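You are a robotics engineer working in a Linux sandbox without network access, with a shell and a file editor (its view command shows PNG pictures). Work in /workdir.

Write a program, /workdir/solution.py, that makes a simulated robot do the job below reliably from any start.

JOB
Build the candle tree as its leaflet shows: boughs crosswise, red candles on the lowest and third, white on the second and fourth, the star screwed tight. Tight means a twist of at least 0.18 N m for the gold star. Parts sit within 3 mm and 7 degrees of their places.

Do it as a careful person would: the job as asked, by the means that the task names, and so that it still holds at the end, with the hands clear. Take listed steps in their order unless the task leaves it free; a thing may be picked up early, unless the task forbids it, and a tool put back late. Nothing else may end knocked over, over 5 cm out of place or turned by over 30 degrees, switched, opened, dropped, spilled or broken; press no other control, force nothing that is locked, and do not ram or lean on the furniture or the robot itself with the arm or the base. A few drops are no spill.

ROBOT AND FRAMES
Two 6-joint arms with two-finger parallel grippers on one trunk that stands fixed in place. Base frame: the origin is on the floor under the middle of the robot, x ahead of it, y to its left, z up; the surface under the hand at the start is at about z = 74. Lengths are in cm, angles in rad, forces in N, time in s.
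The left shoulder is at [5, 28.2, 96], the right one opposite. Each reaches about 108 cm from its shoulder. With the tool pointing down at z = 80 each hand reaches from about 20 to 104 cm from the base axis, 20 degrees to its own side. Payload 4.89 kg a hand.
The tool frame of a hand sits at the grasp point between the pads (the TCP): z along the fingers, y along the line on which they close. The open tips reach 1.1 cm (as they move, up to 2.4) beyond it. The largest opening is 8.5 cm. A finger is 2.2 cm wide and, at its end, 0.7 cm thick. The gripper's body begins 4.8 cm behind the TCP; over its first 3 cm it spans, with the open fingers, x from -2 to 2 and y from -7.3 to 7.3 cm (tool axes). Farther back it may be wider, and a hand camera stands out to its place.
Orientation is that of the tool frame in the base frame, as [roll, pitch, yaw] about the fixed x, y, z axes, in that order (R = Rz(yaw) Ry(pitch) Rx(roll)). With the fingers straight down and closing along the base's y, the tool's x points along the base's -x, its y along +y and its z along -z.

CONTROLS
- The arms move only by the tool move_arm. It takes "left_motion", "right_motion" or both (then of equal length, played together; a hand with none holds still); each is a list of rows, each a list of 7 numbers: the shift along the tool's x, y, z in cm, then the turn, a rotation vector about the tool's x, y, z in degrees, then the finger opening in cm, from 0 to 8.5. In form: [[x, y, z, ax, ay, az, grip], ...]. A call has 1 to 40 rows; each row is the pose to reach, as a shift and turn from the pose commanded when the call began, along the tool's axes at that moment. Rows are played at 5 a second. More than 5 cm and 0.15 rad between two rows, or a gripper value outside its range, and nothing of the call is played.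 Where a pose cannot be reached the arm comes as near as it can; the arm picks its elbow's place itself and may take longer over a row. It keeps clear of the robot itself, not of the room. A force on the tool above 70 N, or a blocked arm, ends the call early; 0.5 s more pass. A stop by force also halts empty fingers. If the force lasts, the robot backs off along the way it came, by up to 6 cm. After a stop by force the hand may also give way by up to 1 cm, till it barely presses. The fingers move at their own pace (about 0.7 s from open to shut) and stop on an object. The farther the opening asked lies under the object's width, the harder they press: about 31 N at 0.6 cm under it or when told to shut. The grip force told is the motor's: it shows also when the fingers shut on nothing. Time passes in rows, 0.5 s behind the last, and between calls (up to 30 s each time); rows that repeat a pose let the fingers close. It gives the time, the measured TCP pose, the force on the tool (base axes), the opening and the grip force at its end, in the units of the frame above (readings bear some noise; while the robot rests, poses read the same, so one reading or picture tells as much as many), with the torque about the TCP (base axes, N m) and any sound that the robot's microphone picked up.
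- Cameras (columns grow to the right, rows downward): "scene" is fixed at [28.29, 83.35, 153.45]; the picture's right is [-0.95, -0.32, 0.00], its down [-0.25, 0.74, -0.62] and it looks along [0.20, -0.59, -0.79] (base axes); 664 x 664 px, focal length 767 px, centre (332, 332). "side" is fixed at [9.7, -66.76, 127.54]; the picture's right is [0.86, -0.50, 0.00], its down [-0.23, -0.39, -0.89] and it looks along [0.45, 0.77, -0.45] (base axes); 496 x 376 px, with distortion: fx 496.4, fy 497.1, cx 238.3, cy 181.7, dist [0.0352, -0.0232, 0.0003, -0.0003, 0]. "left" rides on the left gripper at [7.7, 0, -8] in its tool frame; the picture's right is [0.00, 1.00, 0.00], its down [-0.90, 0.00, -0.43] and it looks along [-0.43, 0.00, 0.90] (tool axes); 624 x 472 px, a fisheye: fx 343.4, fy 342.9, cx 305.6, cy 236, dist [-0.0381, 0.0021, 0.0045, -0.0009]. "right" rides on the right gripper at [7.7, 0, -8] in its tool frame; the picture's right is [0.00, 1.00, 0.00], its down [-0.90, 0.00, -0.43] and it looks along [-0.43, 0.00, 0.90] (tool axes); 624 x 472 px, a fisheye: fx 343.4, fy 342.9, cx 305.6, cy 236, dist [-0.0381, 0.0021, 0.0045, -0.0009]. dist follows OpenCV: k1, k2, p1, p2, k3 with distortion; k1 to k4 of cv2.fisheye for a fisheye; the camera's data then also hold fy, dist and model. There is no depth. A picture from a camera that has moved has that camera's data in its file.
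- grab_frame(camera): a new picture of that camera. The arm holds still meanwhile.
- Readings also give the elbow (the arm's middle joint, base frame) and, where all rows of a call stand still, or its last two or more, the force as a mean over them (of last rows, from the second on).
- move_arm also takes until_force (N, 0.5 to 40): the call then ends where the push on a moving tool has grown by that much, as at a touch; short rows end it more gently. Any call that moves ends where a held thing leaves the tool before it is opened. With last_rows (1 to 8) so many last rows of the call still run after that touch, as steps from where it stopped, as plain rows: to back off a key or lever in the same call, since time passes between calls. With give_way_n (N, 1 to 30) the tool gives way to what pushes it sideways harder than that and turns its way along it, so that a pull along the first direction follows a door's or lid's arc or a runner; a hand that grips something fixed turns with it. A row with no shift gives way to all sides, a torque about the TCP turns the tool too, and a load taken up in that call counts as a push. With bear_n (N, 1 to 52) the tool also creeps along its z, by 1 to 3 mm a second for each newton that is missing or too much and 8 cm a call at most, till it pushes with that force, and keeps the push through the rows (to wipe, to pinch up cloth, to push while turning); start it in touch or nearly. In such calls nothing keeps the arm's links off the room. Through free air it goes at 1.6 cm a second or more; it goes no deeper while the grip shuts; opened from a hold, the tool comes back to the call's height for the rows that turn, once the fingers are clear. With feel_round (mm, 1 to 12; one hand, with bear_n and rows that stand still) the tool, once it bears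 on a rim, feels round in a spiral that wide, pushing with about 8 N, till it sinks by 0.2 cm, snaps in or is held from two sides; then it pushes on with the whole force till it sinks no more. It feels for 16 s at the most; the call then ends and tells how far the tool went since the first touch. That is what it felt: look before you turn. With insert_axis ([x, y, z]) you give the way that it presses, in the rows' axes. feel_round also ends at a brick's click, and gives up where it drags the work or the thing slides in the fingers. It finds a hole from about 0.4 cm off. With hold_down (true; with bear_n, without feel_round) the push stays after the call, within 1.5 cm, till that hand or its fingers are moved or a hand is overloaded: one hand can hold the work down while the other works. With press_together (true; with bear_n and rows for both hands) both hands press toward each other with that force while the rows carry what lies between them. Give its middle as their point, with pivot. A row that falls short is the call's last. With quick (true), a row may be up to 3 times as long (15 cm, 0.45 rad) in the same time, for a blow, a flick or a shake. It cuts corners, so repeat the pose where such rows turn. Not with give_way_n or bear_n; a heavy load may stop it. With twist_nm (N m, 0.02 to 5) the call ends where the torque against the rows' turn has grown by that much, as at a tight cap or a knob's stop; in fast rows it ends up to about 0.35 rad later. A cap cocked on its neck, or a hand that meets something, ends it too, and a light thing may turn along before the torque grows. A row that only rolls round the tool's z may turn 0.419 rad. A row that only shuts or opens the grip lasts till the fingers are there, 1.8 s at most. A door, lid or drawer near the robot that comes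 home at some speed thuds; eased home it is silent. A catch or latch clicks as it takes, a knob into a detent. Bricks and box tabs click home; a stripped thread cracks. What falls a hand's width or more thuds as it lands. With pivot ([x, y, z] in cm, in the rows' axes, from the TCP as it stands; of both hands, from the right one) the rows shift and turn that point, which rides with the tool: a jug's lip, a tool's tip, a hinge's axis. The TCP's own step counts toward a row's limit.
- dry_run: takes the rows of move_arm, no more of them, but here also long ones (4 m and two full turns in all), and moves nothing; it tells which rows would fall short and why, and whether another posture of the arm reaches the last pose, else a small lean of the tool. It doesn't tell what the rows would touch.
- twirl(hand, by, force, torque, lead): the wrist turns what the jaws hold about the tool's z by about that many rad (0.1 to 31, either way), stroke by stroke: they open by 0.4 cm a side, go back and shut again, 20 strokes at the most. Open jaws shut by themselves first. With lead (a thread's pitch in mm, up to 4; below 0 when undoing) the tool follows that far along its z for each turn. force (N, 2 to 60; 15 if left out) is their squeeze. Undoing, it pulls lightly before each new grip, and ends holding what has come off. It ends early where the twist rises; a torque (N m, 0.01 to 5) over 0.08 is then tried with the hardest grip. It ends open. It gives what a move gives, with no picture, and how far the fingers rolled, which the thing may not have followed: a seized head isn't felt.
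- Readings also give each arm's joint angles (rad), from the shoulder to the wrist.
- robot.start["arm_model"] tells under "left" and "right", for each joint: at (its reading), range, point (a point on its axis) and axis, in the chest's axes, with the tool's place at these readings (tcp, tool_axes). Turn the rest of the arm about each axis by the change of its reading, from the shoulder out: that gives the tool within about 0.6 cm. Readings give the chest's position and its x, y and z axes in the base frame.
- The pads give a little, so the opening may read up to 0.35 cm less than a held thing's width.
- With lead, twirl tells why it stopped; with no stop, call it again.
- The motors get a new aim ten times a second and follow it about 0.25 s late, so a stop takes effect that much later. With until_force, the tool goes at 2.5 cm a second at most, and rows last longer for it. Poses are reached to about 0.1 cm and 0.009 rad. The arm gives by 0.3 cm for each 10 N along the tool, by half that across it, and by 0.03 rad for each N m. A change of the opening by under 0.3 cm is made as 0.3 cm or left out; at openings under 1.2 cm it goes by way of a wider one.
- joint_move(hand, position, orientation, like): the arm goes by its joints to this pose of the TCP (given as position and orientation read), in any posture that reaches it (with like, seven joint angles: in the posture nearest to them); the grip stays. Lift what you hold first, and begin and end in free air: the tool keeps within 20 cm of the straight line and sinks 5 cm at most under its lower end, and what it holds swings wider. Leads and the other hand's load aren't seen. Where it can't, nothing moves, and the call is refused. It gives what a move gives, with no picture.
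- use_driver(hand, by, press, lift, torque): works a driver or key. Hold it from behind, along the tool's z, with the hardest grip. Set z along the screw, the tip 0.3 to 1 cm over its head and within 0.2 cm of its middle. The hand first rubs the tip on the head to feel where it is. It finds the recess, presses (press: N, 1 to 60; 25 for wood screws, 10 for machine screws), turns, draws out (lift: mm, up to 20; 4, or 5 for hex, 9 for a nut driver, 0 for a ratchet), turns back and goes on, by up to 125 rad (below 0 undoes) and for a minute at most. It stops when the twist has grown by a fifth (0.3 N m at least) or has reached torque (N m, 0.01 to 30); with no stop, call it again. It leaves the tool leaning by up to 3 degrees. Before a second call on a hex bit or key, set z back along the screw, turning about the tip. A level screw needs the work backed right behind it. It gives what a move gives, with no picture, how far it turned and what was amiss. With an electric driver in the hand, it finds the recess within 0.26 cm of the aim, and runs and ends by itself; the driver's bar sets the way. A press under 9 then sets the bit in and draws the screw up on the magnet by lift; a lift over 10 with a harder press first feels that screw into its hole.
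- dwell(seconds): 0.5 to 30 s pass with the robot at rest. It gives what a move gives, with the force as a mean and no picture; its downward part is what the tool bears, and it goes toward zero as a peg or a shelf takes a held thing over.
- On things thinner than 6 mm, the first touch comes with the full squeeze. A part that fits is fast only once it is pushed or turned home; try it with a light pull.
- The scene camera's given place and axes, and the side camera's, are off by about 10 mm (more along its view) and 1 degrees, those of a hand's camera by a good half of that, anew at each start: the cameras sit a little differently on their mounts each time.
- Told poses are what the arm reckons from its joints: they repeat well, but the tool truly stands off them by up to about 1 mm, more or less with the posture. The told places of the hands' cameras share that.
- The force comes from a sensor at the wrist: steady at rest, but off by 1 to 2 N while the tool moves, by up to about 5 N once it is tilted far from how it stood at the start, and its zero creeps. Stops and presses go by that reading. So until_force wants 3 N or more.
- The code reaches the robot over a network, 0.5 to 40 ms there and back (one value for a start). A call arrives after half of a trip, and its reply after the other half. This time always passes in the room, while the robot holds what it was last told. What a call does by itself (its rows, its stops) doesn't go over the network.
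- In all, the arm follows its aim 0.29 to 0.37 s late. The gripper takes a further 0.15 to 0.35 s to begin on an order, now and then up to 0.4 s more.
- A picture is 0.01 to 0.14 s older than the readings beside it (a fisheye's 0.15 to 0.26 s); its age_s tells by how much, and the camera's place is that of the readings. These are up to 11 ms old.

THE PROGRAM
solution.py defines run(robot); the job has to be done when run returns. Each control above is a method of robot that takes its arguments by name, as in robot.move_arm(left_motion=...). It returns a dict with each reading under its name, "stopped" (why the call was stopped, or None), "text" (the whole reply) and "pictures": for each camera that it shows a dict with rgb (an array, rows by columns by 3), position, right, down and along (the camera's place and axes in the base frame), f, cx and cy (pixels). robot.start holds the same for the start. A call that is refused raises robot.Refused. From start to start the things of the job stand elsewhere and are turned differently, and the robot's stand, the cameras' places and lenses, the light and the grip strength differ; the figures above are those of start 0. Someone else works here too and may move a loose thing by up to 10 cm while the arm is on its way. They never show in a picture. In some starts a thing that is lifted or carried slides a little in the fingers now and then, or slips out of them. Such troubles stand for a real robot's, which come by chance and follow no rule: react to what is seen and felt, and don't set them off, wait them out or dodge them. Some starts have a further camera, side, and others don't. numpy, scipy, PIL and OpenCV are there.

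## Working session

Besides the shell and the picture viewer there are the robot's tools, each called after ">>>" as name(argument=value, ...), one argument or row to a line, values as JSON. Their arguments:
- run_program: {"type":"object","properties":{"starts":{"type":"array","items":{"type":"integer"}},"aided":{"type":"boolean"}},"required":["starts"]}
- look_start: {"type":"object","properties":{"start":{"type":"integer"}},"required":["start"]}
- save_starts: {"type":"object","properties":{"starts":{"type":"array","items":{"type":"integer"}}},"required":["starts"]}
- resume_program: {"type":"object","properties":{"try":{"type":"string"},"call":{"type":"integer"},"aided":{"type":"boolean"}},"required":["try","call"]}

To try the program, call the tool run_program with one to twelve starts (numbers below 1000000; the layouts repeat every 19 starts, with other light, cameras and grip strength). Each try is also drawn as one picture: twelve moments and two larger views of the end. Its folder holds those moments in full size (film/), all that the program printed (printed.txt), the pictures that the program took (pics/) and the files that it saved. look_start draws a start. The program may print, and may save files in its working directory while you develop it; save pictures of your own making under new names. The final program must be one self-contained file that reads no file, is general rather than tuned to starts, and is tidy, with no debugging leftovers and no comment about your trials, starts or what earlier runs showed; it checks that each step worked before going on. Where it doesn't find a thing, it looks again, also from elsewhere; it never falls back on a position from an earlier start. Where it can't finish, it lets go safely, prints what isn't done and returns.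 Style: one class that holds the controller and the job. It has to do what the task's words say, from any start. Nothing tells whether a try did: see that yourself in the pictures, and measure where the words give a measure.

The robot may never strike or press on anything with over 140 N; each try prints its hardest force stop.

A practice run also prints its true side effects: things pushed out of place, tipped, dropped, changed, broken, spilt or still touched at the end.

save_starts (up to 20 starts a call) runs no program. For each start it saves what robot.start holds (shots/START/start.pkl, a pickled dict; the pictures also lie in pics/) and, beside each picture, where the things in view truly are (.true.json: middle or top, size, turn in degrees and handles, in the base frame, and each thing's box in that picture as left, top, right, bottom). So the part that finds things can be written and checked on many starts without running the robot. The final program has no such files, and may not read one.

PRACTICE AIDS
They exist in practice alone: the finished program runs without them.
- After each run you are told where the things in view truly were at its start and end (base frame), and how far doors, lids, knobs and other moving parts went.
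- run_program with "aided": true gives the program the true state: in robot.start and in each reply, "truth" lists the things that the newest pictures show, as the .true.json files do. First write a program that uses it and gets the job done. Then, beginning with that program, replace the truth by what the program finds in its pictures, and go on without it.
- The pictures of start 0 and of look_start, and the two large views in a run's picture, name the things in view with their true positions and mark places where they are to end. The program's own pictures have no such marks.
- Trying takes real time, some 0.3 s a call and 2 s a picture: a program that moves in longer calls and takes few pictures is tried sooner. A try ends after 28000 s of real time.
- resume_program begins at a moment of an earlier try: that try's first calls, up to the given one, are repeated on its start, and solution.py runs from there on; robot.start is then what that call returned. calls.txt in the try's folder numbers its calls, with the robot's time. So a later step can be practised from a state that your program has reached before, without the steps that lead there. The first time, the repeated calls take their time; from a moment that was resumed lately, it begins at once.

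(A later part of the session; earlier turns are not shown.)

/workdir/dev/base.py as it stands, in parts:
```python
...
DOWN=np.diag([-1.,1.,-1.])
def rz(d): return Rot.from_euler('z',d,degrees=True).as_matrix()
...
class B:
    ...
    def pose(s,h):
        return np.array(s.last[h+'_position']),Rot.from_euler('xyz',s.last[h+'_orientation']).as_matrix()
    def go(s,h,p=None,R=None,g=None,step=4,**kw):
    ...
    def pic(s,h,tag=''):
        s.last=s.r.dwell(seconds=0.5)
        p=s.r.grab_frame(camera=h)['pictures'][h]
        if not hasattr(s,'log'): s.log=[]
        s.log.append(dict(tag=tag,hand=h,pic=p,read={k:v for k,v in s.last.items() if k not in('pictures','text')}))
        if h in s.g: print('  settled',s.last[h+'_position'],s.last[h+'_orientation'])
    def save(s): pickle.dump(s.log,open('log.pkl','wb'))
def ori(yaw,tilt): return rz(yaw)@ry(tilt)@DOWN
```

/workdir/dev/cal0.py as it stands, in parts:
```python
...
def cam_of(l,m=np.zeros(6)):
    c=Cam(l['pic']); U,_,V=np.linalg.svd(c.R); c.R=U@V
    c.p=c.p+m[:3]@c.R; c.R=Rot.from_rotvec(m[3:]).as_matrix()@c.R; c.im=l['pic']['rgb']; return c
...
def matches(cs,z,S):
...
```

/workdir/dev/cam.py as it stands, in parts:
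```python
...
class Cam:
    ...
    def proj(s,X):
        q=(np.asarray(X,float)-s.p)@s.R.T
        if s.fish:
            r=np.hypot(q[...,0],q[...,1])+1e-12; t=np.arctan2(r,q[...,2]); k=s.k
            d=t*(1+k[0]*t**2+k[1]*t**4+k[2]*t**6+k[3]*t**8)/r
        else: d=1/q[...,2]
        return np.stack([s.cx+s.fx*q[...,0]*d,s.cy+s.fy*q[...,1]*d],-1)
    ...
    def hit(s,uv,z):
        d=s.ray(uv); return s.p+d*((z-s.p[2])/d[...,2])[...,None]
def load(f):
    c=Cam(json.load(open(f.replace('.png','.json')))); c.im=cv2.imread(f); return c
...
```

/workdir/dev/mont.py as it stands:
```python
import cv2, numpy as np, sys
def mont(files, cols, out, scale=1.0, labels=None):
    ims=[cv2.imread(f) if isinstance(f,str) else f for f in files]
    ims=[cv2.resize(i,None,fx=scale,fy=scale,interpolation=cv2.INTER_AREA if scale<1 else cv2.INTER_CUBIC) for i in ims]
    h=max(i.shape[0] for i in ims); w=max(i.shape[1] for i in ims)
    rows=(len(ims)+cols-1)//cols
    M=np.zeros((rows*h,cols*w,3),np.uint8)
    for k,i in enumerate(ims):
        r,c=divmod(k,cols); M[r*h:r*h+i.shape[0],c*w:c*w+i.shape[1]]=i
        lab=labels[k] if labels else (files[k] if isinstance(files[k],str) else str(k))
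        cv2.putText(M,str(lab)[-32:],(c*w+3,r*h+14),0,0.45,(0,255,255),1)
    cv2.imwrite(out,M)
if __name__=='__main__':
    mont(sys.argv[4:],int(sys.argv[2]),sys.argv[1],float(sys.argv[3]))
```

View /workdir/dev/m1.png

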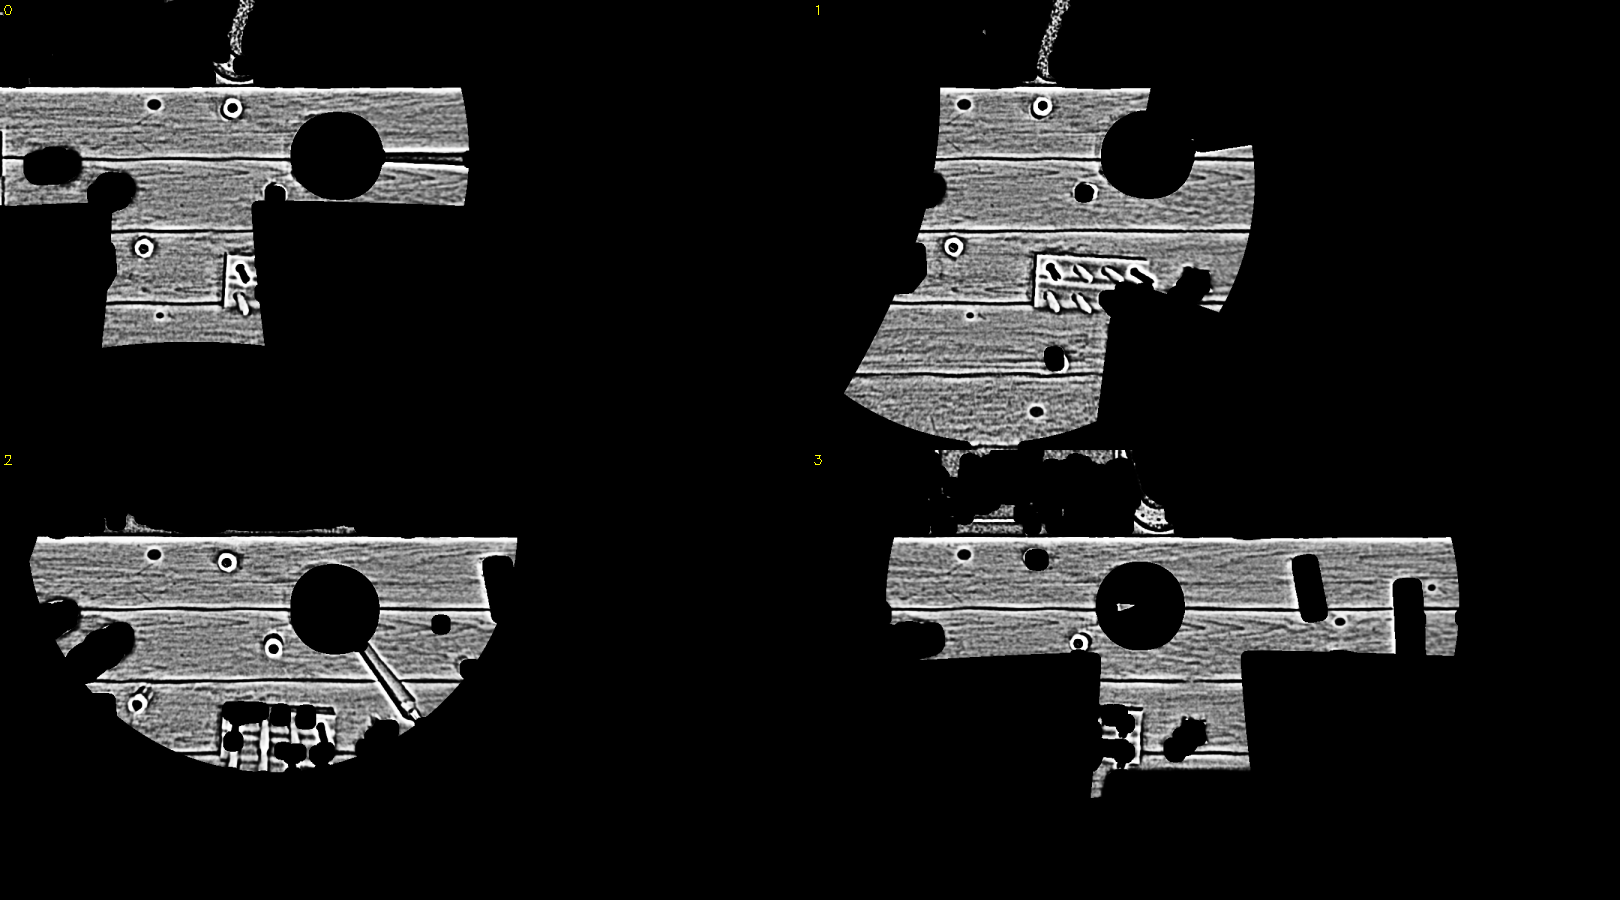

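```bash
cd /workdir; cat > dev/cal1.py <<'E'
from cal0 import *
L=pickle.load(open('runs/003_start0/log.pkl','rb')); C=pickle.load(open('dev/cal003.pkl','rb'))
AM=pickle.load(open('shots/0/start.pkl','rb'))['arm_model']
def fk(h,q):
    m=AM[h]; R=np.eye(3); t=np.array([0,0,96.]); P=[];A=[]
    for i in (0,1,3,4,5,6):
        p=np.array(m['point'][i]); a=np.array(m['axis'][i]); P.append(R@p+t); A.append(R@a)
        r=Rot.from_rotvec(a*(q[i]-m['at'][i])).as_matrix(); t=t+R@(p-r@p); R=R@r
    return R@m['tcp']+t,R@np.array(m['tool_axes']).T,np.array(P),np.array(A)
for h in('left','right'):
    Lh=[l for l in L if l['hand']==h and l['tag'] not in('grip','fing')]
    F=[fk(h,l['read'][h+'_joint angles']) for l in Lh]
    print('fk err',np.abs([f[0]-l['read'][h+'_position'] for f,l in zip(F,Lh)]).max(0))
    print('mount',np.std([Rot.from_euler('xyz',l['read'][h+'_orientation']).as_matrix().T@(l['pic']['position']-l['read'][h+'_position']) for l in Lh],0))
    M,P=matches([cam_of(l,C[h][:6]) for l in Lh],74,5)
    I,J,U,V,W=[np.array(a) for a in zip(*M)]
    for mode in('mount','joint','free','intr'):
        def res(x):
            A=np.zeros((len(I),3)); B=A.copy()
            for k,l in enumerate(Lh):
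                c=cam_of(l,x[:6])
                if mode=='joint':
                    w=F[k][3]*x[7:,None]*1e-3; c.p=c.p+np.cross(w,c.p-F[k][2]).sum(0); c.R=c.R@Rot.from_rotvec(w.sum(0)).as_matrix().T
                if mode=='free':
                    e=x[7+6*k:13+6*k]; c.p=c.p+e[:3]*0.05; c.R=c.R@Rot.from_rotvec(e[3:]*1e-3).as_matrix().T
                if mode=='intr':
                    c.fx+=x[7]*5;c.fy+=x[8]*5;c.cx+=x[9]*5;c.cy+=x[10]*5
                A[I==k]=c.hit(U[I==k],74+x[6]); B[J==k]=c.hit(V[J==k],74+x[6])
            return np.r_[np.einsum('nij,nj->ni',W,(A-B)[:,:2]).ravel(),x[7:]*0.015]
        n={'mount':0,'joint':6,'free':6*len(Lh),'intr':4}[mode]
        r=least_squares(res,np.r_[C[h],np.zeros(n)],loss='cauchy',f_scale=0.03,x_scale='jac',max_nfev=25); x=r.x
        print(h,mode,x[:3].round(3),np.degrees(x[3:6]).round(3),x[6].round(3),'mad',np.median(abs(r.fun)).round(4),x[7:].round(2) if n<7 else x[7:].reshape(-1,6).std(0).round(2))
E
cd /workdir; PYTHONPATH=dev python3 dev/cal1.py
cat > dev/meas.py <<'E'
from cal0 import *
L=pickle.load(open('runs/003_start0/log.pkl','rb')); C=pickle.load(open('dev/cal003.pkl','rb'))
def cam(i): return cam_of(L[i],C[L[i]['hand']][:6])
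def plane(c,o,u,v,hu,hv,ppc,step=1):
    a,b=np.meshgrid(np.arange(-hu*ppc,hu*ppc)/ppc,np.arange(-hv*ppc,hv*ppc)/ppc)
    X=np.array(o)+a[...,None]*np.array(u)-b[...,None]*np.array(v)
    im=cv2.remap(c.im,c.proj(X).astype(np.float32),None,cv2.INTER_CUBIC)[...,::-1].copy()
    for i in np.arange(-int(hu/step),int(hu/step)+1)*step:
        for j in np.arange(-int(hv/step),int(hv/step)+1)*step:
            cv2.drawMarker(im,(int((i+hu)*ppc),int((j+hv)*ppc)),(255,255,0) if i or j else (255,0,255),0,5 if i or j else 11)
    return im
def dirs(y): y=np.radians(y); return np.array([np.cos(y),np.sin(y),0]),np.array([-np.sin(y),np.cos(y),0])
Z=np.array([0,0,1.])
E
PYTHONPATH=dev python3 - <<'E'
from meas import *
ims=[plane(cam(i),np.array(L[i]['read']['left_position'])+[0,0,12],[1,0,0],Z,11,17,17,2) for i in (32,33,35,37)]
mont(ims,4,'dev/m1.png')
u,v=dirs(-8)
ims=[plane(cam(15),[62.6,32.1,75.2],u,v,2.5,2.5,80,.5),plane(cam(16),[62.6,32.1,75.2],u,v,2.5,2.5,80,.5),plane(cam(17),np.array([62.6,32.1,75.2])-7.5*u,u,v,2.5,2.5,80,.5),plane(cam(18),np.array([62.6,32.1,75.2])-7.5*u,u,v,2.5,2.5,80,.5)]
u,v=dirs(-30)
ims+=[plane(cam(13),[56.3,23.2,76.5],u,v,2.5,2.5,80,.5),plane(cam(12),[56.3,23.2,76.5],u,v,2.5,2.5,80,.5),plane(cam(14),[56.3,23.2,75.25],-v,Z,2.5,2.5,80,.5)]
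ims+=[plane(cam(26),[64,-15.4,78],[0,-1,0],Z,2.5,2.5,80,.5)]
mont(ims,4,'dev/m2.png')
E
```

```text
Traceback (most recent call last):
  File "/workdir/dev/cal1.py", line 1, in <module>
    from cal0 import *
  File "/workdir/dev/cal0.py", line 2, in <module>
    from cam import *
  File "/workdir/dev/cam.py", line 1, in <module>
    import numpy as np, cv2, json
ModuleNotFoundError: No module named 'cv2'
Traceback (most recent call last):
  File "<stdin>", line 1, in <module>
  File "/workdir/dev/meas.py", line 1, in <module>
    from cal0 import *
  File "/workdir/dev/cal0.py", line 2, in <module>
    from cam import *
  File "/workdir/dev/cam.py", line 1, in <module>
    import numpy as np, cv2, json
ModuleNotFoundError: No module named 'cv2'
```

View /workdir/dev/m1.png

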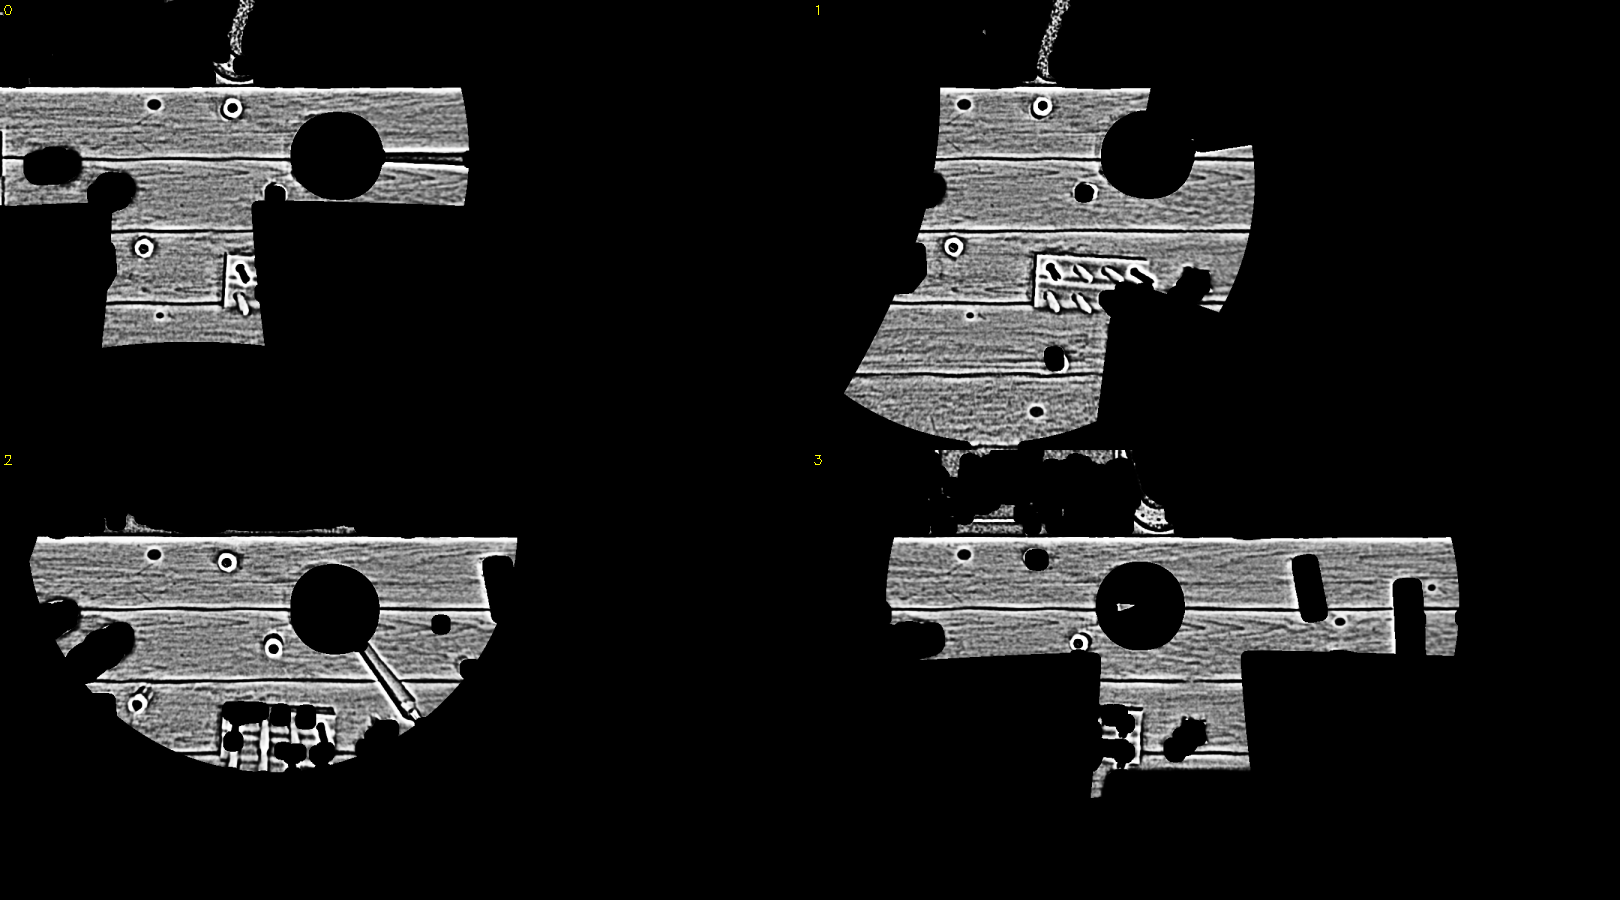

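View /workdir/dev/m2.png

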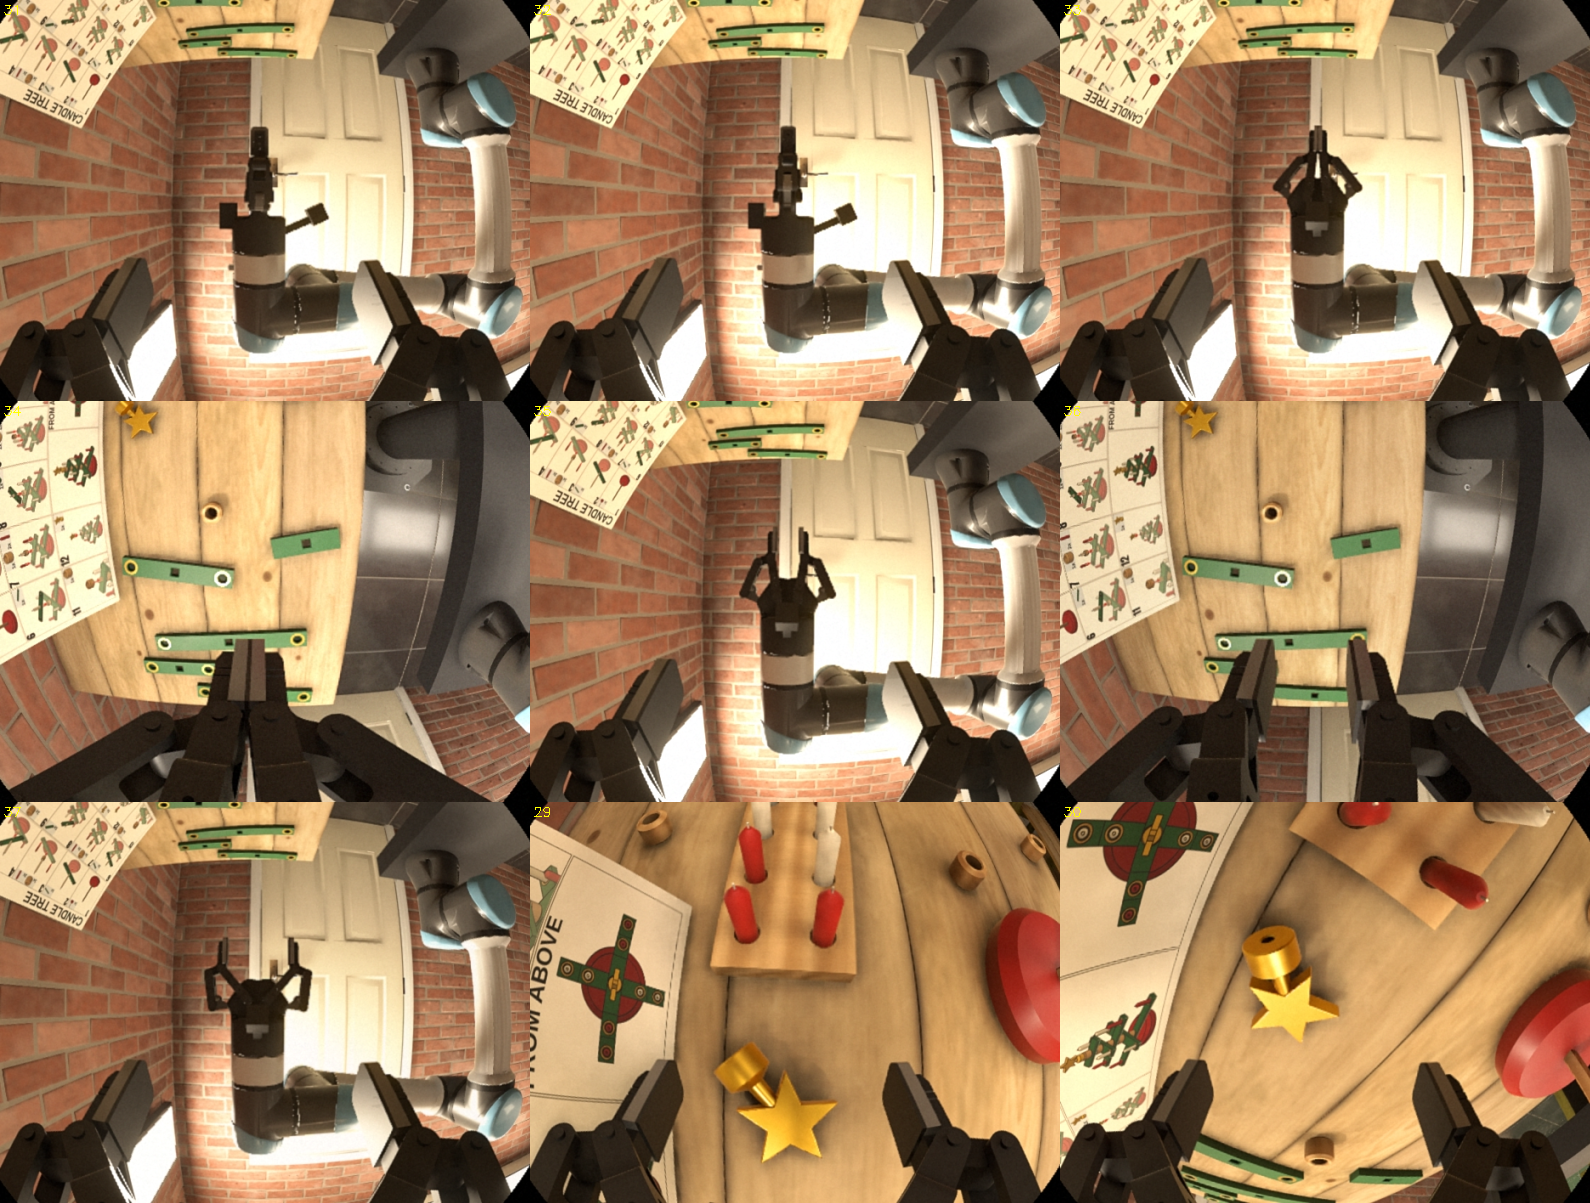

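```bash
cd /workdir; python3 dev/cal1.py
python3 - <<'E'
import sys; sys.path.insert(0,'dev')
from meas import *
ims=[plane(cam(i),np.array(L[i]['read']['left_position'])+[0,0,12],[1,0,0],Z,11,17,17,2) for i in (32,33,35,37)]
mont(ims,4,'dev/m1.png')
u,v=dirs(-8)
ims=[plane(cam(15),[62.6,32.1,75.2],u,v,2.5,2.5,80,.5),plane(cam(16),[62.6,32.1,75.2],u,v,2.5,2.5,80,.5),plane(cam(17),np.array([62.6,32.1,75.2])-7.5*u,u,v,2.5,2.5,80,.5),plane(cam(18),np.array([62.6,32.1,75.2])-7.5*u,u,v,2.5,2.5,80,.5)]
u,v=dirs(-30)
ims+=[plane(cam(13),[56.3,23.2,76.5],u,v,2.5,2.5,80,.5),plane(cam(12),[56.3,23.2,76.5],u,v,2.5,2.5,80,.5),plane(cam(14),[56.3,23.2,75.25],-v,Z,2.5,2.5,80,.5)]
ims+=[plane(cam(26),[64,-15.4,78],[0,-1,0],Z,2.5,2.5,80,.5)]
mont(ims,4,'dev/m2.png')
E
```

```text
fk err [0.06338477 0.06140439 0.08338212]
mount [0.01627198 0.01591624 0.01344101]
left mount [0.447 0.175 0.489] [0.074 0.129 0.143] -0.002 mad 0.0134 []
left joint [1.246 0.345 0.596] [ 0.006  2.913 -5.674] -0.07 mad 0.0126 [-2.7070e+01  4.0000e-02  8.6000e-01  1.1100e+00  1.1000e-01  1.1261e+02]
left free [0.481 0.26  0.446] [-0.016  0.172  0.123] 0.072 mad 0.0071 [0.43 0.43 0.62 0.52 0.86 0.4 ]
left intr [0.448 0.175 0.488] [0.062 0.093 0.14 ] -0.002 mad 0.0134 [ 0.    0.    0.04 -0.01]
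fk err [0.07083116 0.06910392 0.07724996]
mount [0.0139384  0.01235664 0.01359418]
right mount [ 0.403 -0.036  0.202] [-0.466  0.086  0.459] -0.03 mad 0.0124 []
right joint [ 0.382 -0.022  0.188] [-0.478  0.041  0.516] 0.045 mad 0.0116 [ 0.11 -0.69 -0.59 -0.13  0.53  1.3 ]
right free [0.414 0.091 0.1  ] [-0.592  0.1    0.571] 0.104 mad 0.0087 [0.65 0.59 0.89 0.56 1.18 0.32]
right intr [ 0.402 -0.029  0.153] [-0.486  0.027  0.455] -0.026 mad 0.0121 [ 0.1   0.08  0.06 -0.01]
```

View /workdir/dev/m1.png

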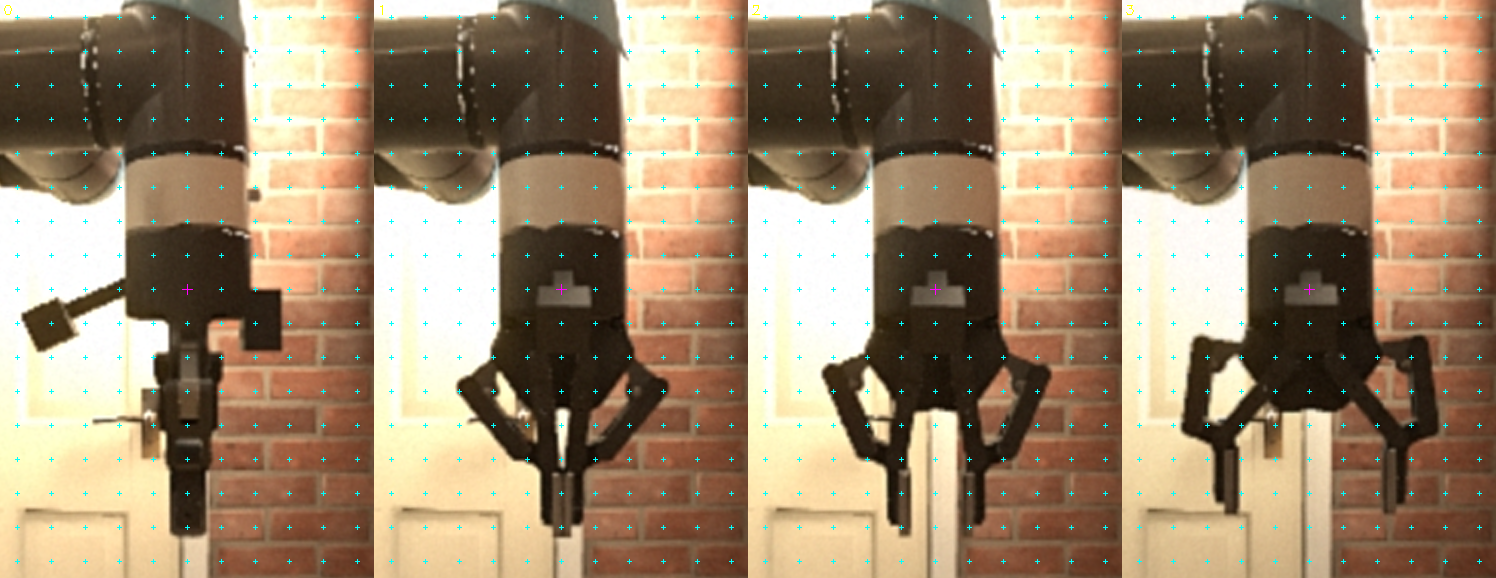

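View /workdir/dev/m2.png

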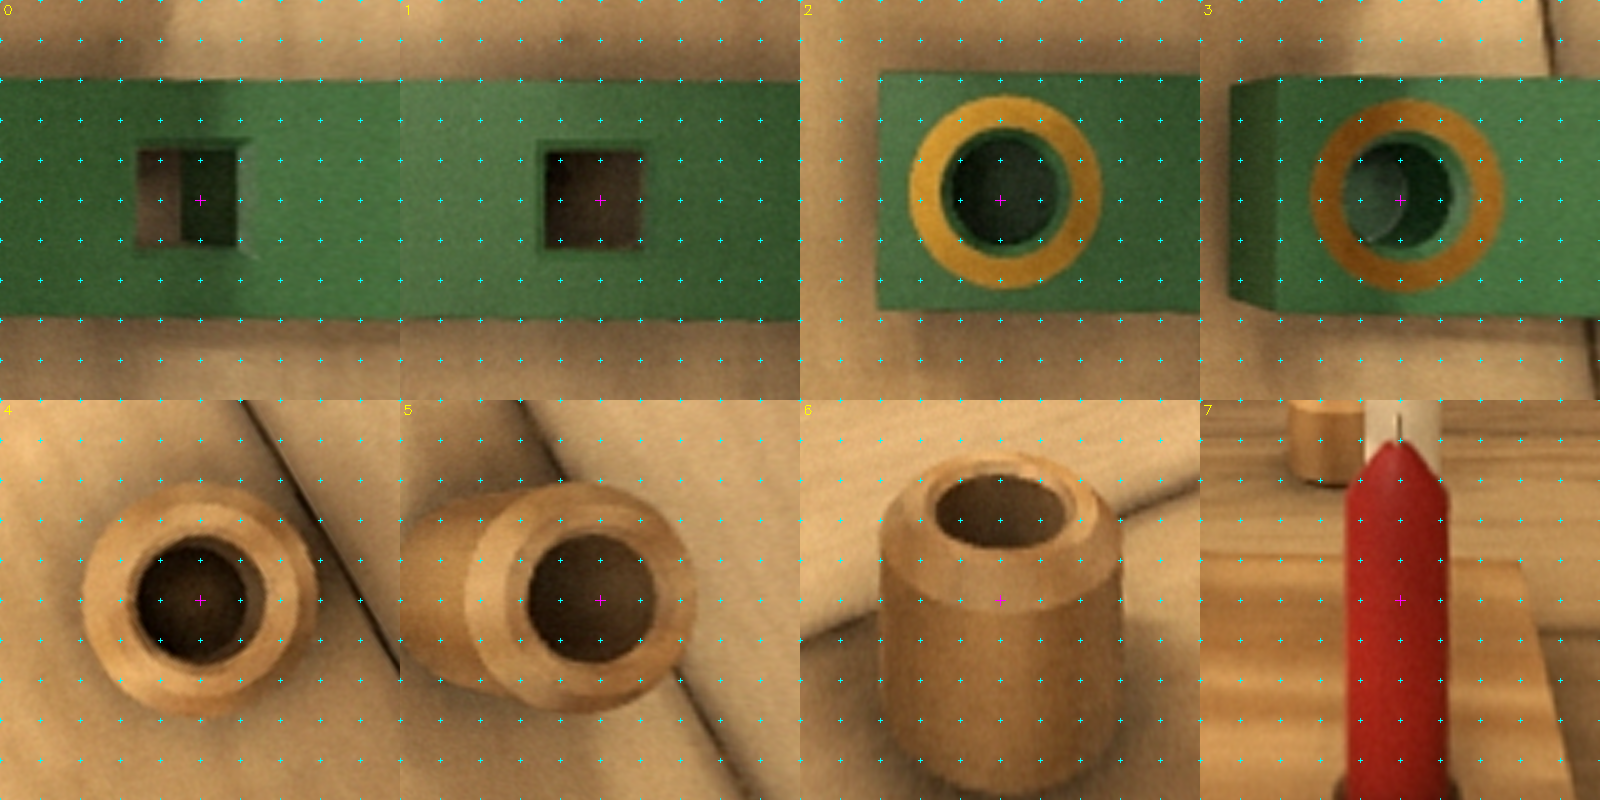

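```bash
cd /workdir; python3 - <<'E'
import sys; sys.path.insert(0,'dev')
from meas import *
ims=[]
def facing(i,o,hu,hv,ppc,st):
    c=cam(i); d=np.array(o)-c.p; print(i,np.degrees(np.arctan2(d[1],d[0])).round(),np.degrees(np.arctan2(-d[2],np.hypot(*d[:2]))).round(),np.linalg.norm(d).round()); d[2]=0; d/=np.linalg.norm(d)
    return plane(c,o,np.cross(d,Z),Z,hu,hv,ppc,st)
for i in (8,9,6): ims.append(facing(i,[46,.3,95.5],2.5,2.5,80,.5))
ims.append(facing(11,[46,.3,77],8,8,25,1))
for i in (28,29,30): ims.append(plane(cam(i),[67,6.5,75.2],[1,0,0],[0,1,0],5,5,40,1))
ims.append(plane(cam(25),[66.6,-8.8,75.8],*dirs(87),10,10,20,1))
mont(ims,4,'dev/m2.png')
E
```

```text
8 -53.0 41.0 12.0
9 -83.0 41.0 17.0
6 -95.0 77.0 12.0
11 -92.0 21.0 28.0
```

View /workdir/dev/m2.png

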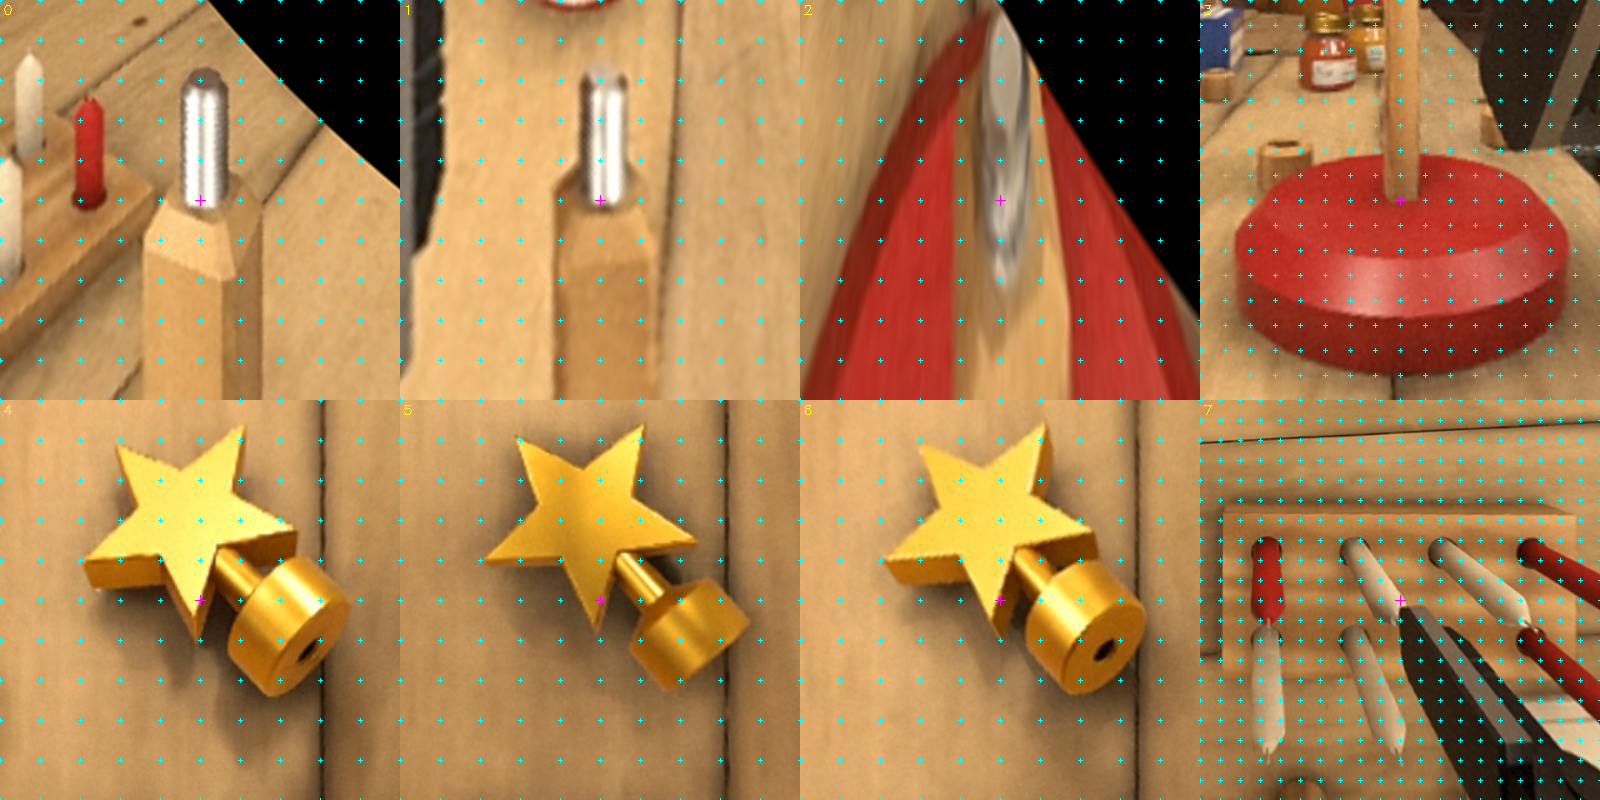

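```bash
cd /workdir; cat >> dev/base.py <<'E'
def truth(b,name):
    t=b.r.grab_frame(camera='scene')['truth'] if 0 else b.last['truth']
    return [x for x in t if name in x['name']]
def fine(b,h,p,R):
    b.go(h,p,R); b.go(h,p,R)
def show(b,name):
    print('   TRUTH',[(x['centre'],x['yaw'],x['tilt']) for x in truth(b,name)], b.last['text'].split('chest axes')[-1].split('\n')[1:])
E
cat dev/base.py > solution.py; cat >> solution.py <<'E'
def run(robot):
    b=B(robot); h='left'; Z=np.array([0,0,1.])
    b.go('right',[42,-45,110])
    b.go(h,[50,20,106],ori(0,0)); b.go(h,[50.3,9.1,100]); b.pic(h); show(b,'stand')
    b.go(h,[55,44,100],ori(3,-25),5)
    R=ori(3,-25); G=np.array([-2.0,0,2.9]); c=np.array([54.9,44.5,74.6])
    p=c-rz(3)@[3.3,0,0]; p[2]=74.15+2.4*np.cos(.436)+1.1*np.sin(.436); G=R.T@(c-p); print(G)
    b.go(h,p+3*Z,R)
    for k in range(3): b.go(h,p+3*Z,R)
    b.pic(h,'pre'); show(b,'longest')
    b.go(h,p,R,until_force=5); b.go(h,g=0); b.pic(h,'held'); show(b,'longest')
    b.go(h,p+25*Z); b.pic(h,'held'); show(b,'longest'); print(b.last[h+'_ft_force'],b.last[h+'_finger_force'])
    b.pic('scene'); s=truth(b,'stand')[0]; post=np.array([*s['centre'][:2],98.2]); R=ori(-77,-25)
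    fine(b,h,post-R@G,R); b.pic(h,'held'); show(b,'longest'); show(b,'stand')
    s=truth(b,'stand')[0]; post=np.array([*s['centre'][:2],98.2]); fine(b,h,post-R@G,R); b.pic(h,'held')
    for z in (96.5,95.5,94.5,90,85,80,77):
        post[2]=z; b.go(h,post-R@G,R,until_force=6)
    b.pic(h,'held'); show(b,'longest'); show(b,'stand'); b.pic('side')
    b.go(h,g=4.5); b.go(h,b.pose(h)[0]+24*Z); b.pic(h); show(b,'longest'); show(b,'stand')
    # bead
    c=np.array([56.3,23.2,75.25]); R=ori(0,-36); G=np.array([-0.5,0,1.5])
    p=c-R@G; print(p); b.go(h,[p[0],p[1],104],R,5); fine(b,h,p+4*Z,R); b.pic(h,'pre'); show(b,'bead')
    b.go(h,p,R,until_force=5); b.go(h,g=0); b.pic(h,'held'); b.go(h,p+25*Z); b.pic(h,'held'); show(b,'bead')
    R=ori(-32,-36); post[2]=99; fine(b,h,post-R@G,R); b.pic(h,'held'); show(b,'bead')
    for z in (97,96,95,90,85,81,79):
        post[2]=z; b.go(h,post-R@G,R,until_force=6)
    b.pic(h,'held'); show(b,'bead'); show(b,'stand'); b.pic('side'); b.pic('scene')
    b.go(h,g=4.5); b.go(h,b.pose(h)[0]+24*Z); b.pic(h); show(b,'bead'); show(b,'stand')
    b.go(h,[42,60,110],DOWN)
    h='right'; R=ori(0,0)
    b.go(h,[64,-15.4,103],R,3); p=np.array([64,-15.4,80]); fine(b,h,p+4*Z,R); b.pic(h,'pre'); show(b,'red candle')
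    b.go(h,p,R,until_force=5); b.go(h,g=0); b.pic(h,'held')
    for k in range(3): b.go(h,p+(k+1)*0.4*Z)
    b.go(h,p+7*Z); b.pic(h,'held'); show(b,'red candle')
    b.pic('scene'); t=truth(b,'longest')[0]; u=rz(t['yaw'])[:,0]; u*=-np.sign(u[1]); c=np.array(t['centre'])+11.4*u
    R=ori(103,0); c[2]=87; b.go(h,c,R); c[2]=84.1; fine(b,h,c,R); b.pic(h,'held'); show(b,'red candle')
    for z in (83.6,83.3,83,82.7,82.4,82.0):
        c[2]=z; r=b.go(h,c,R,until_force=4); show(b,'red candle')
        if r['stopped']: print(r['text']); break
    b.pic(h,'held'); show(b,'longest'); show(b,'stand')
    b.go(h,g=3); b.go(h,c+8*Z); b.pic(h); show(b,'red candle')
    b.save()
E
```

```text
(no output)
```

>>> run_program(
  starts=[0],
  aided=true,
)

```text
start 0: the program ran to its end; ended at 128 s after 112 calls; force stops 0; side effects: none; picture: runs/004_start0/film.png
truly, at the start (base frame, cm): red tree stand middle [50.3, 9.1, 85.5], turned 103.0 degrees; longest green bough middle [54.9, 44.5, 74.6], turned 3.0 degrees; red candle middle [64.8, -1.9, 77.3], turned 87.0 degrees; red candle middle [69.0, -6.6, 77.3], turned 87.0 degrees; wooden bead middle [56.3, 23.2, 75.2], turned 64.0 degrees; long green bough middle [50.7, 56.7, 74.6], turned -4.0 degrees; white candle middle [64.3, -10.9, 77.3], turned 87.0 degrees; white candle middle [68.5, -15.6, 77.3], turned 87.0 degrees; wooden bead middle [38.4, -16.8, 75.2], turned 76.0 degrees; middle green bough middle [62.6, 32.1, 74.6], turned -8.0 degrees; red candle middle [64.0, -15.4, 77.3], turned 87.0 degrees; red candle middle [69.3, -2.1, 77.3], turned 87.0 degrees; wooden bead middle [79.0, -14.2, 75.2], turned -139.0 degrees; short green bough middle [64.3, 50.5, 74.6], turned 0.0 degrees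; white candle middle [64.5, -6.4, 77.3], turned 87.0 degrees; white candle middle [68.8, -11.1, 77.3], turned 87.0 degrees
truly, at the end (base frame, cm): red tree stand middle [50.3, 9.1, 85.5], turned 103.0 degrees; longest green bough middle [50.3, 9.2, 77.8], turned -77.0 degrees; red candle middle [64.8, -1.9, 77.3], turned 87.0 degrees; red candle middle [69.0, -6.6, 77.3], turned 87.0 degrees; wooden bead middle [50.3, 9.2, 79.6], turned 35.0 degrees; long green bough middle [50.7, 56.7, 74.6], turned -4.0 degrees; white candle middle [64.3, -10.9, 77.3], turned 87.0 degrees; white candle middle [68.5, -15.6, 77.3], turned 87.0 degrees; wooden bead middle [38.4, -16.8, 75.2], turned 76.0 degrees; middle green bough middle [62.6, 32.1, 74.6], turned -8.0 degrees; red candle middle [52.9, -1.9, 80.2], turned -171.0 degrees; red candle middle [69.3, -2.1, 77.3], turned 87.0 degrees; wooden bead middle [79.0, -14.2, 75.2], turned -139.0 degrees; short green bough middle [64.3, 50.5, 74.6], turned 0.0 degrees; white candle middle [64.5, -6.4, 77.3], turned 87.0 degrees; white candle middle [68.8, -11.1, 77.3], turned 87.0 degrees
[52.86 -2.01 82.7 ] err [-0.03 -0.03  0.08] [-0.32 -0.17  0.01] None [-0.3, -1.4, 0.2] 1.27 [] 121.5
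   TRUTH [([64.8, -1.9, 77.3], 87.0, 0), ([69.0, -6.6, 77.3], 87.0, 0), ([52.8, -2.0, 80.1], -170.0, 1), ([69.3, -2.1, 77.3], 87.0, 0)] []
right -> [52.86 -2.01 82.4 ] err [-0.02 -0.02  0.03] [ 0.32 -0.29  0.01] None [-0.2, 0.1, 1.6] 1.27 [] 122.4
   TRUTH [([64.8, -1.9, 77.3], 87.0, 0), ([69.0, -6.6, 77.3], 87.0, 0), ([52.9, -1.9, 79.8], -170.0, 1), ([69.3, -2.1, 77.3], 87.0, 0)] []
right -> [52.86 -2.01 82.  ] err [0.04 0.03 0.32] [0.09 0.   0.01] stopped in row 1 (right hand): the force on the tool changed by as much as was asked; the commanded pose now lies on the row's line, as far along as the tool got [-0.2, 0.2, 0.7] 1.27 [] 123.4
   TRUTH [([64.8, -1.9, 77.3], 87.0, 0), ([69.0, -6.6, 77.3], 87.0, 0), ([52.9, -1.9, 79.7], -170.0, 0), ([69.3, -2.1, 77.3], 87.0, 0)] ["stopped in row 1 (right hand): the force on the tool changed by as much as was asked; the commanded pose now lies on the row's line, as far along as the tool got"]
clock: 123.4
left_position: [42.09, 59.98, 109.93]
left_orientation: [3.14, 0.002, -3.14]
left_ft_force: [0.2, -0.1, 0.3]
left_ft_torque: [-0.01, 0.03, -0.01]
left_width: 4.48
left_finger_force: 0.1
left_joint angles: [-0.801, -0.265, 0.0, 1.909, 1.648, 1.569, -0.799]
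left_elbow: [-1.2, 33.5, 137.0]
right_position: [52.9, -1.98, 82.32]
right_orientation: [-3.14, 0.0, -1.344]
right_ft_force: [-0.2, 0.2, 0.7]
right_ft_torque: [0.04, -0.09, 0.04]
right_width: 1.27
right_finger_force: 30.8
right_joint angles: [0.487, 0.52, 0.0, 1.787, 2.309, 1.571, -1.311]
right_elbow: [24.3, -31.5, 132.88]
right joints allow a turn about the tool's z of: [4.363, -1.745]
chest position: [0.01, -0.02, 95.99]
chest axes: [[1.0, 0.0, 0.0], [0.0, 1.0, 0.0], [0.0, 0.0, 1.0]]
stopped in row 1 (right hand): the force on the tool changed by as much as was asked; the commanded pose now lies on the row's line, as far along as the tool got
  settled [52.91, -1.98, 82.34] [-3.14, 0.0, -1.344]
   TRUTH [([50.3, 9.1, 78.3], -77.0, 6)] []
   TRUTH [([50.3, 9.1, 85.5], 103.0, 0)] []
right -> [52.91 -1.98 82.34] err [0. 0. 0.] [0. 0. 0.] None [-0.6, -0.2, -0.3] 3.05 [] 125.8
right -> [52.86 -2.01 90.  ] err [-0.11 -0.03 -0.01] [0. 0. 0.] None [-1.3, -0.4, -1.0] 3.05 [] 126.9
  settled [52.77, -2.03, 89.99] [-3.14, 0.0, -1.344]
   TRUTH [([64.8, -1.9, 77.3], 87.0, 0), ([69.0, -6.6, 77.3], 87.0, 0), ([52.9, -1.9, 80.2], -171.0, 0), ([69.3, -2.1, 77.3], 87.0, 0)] []
```

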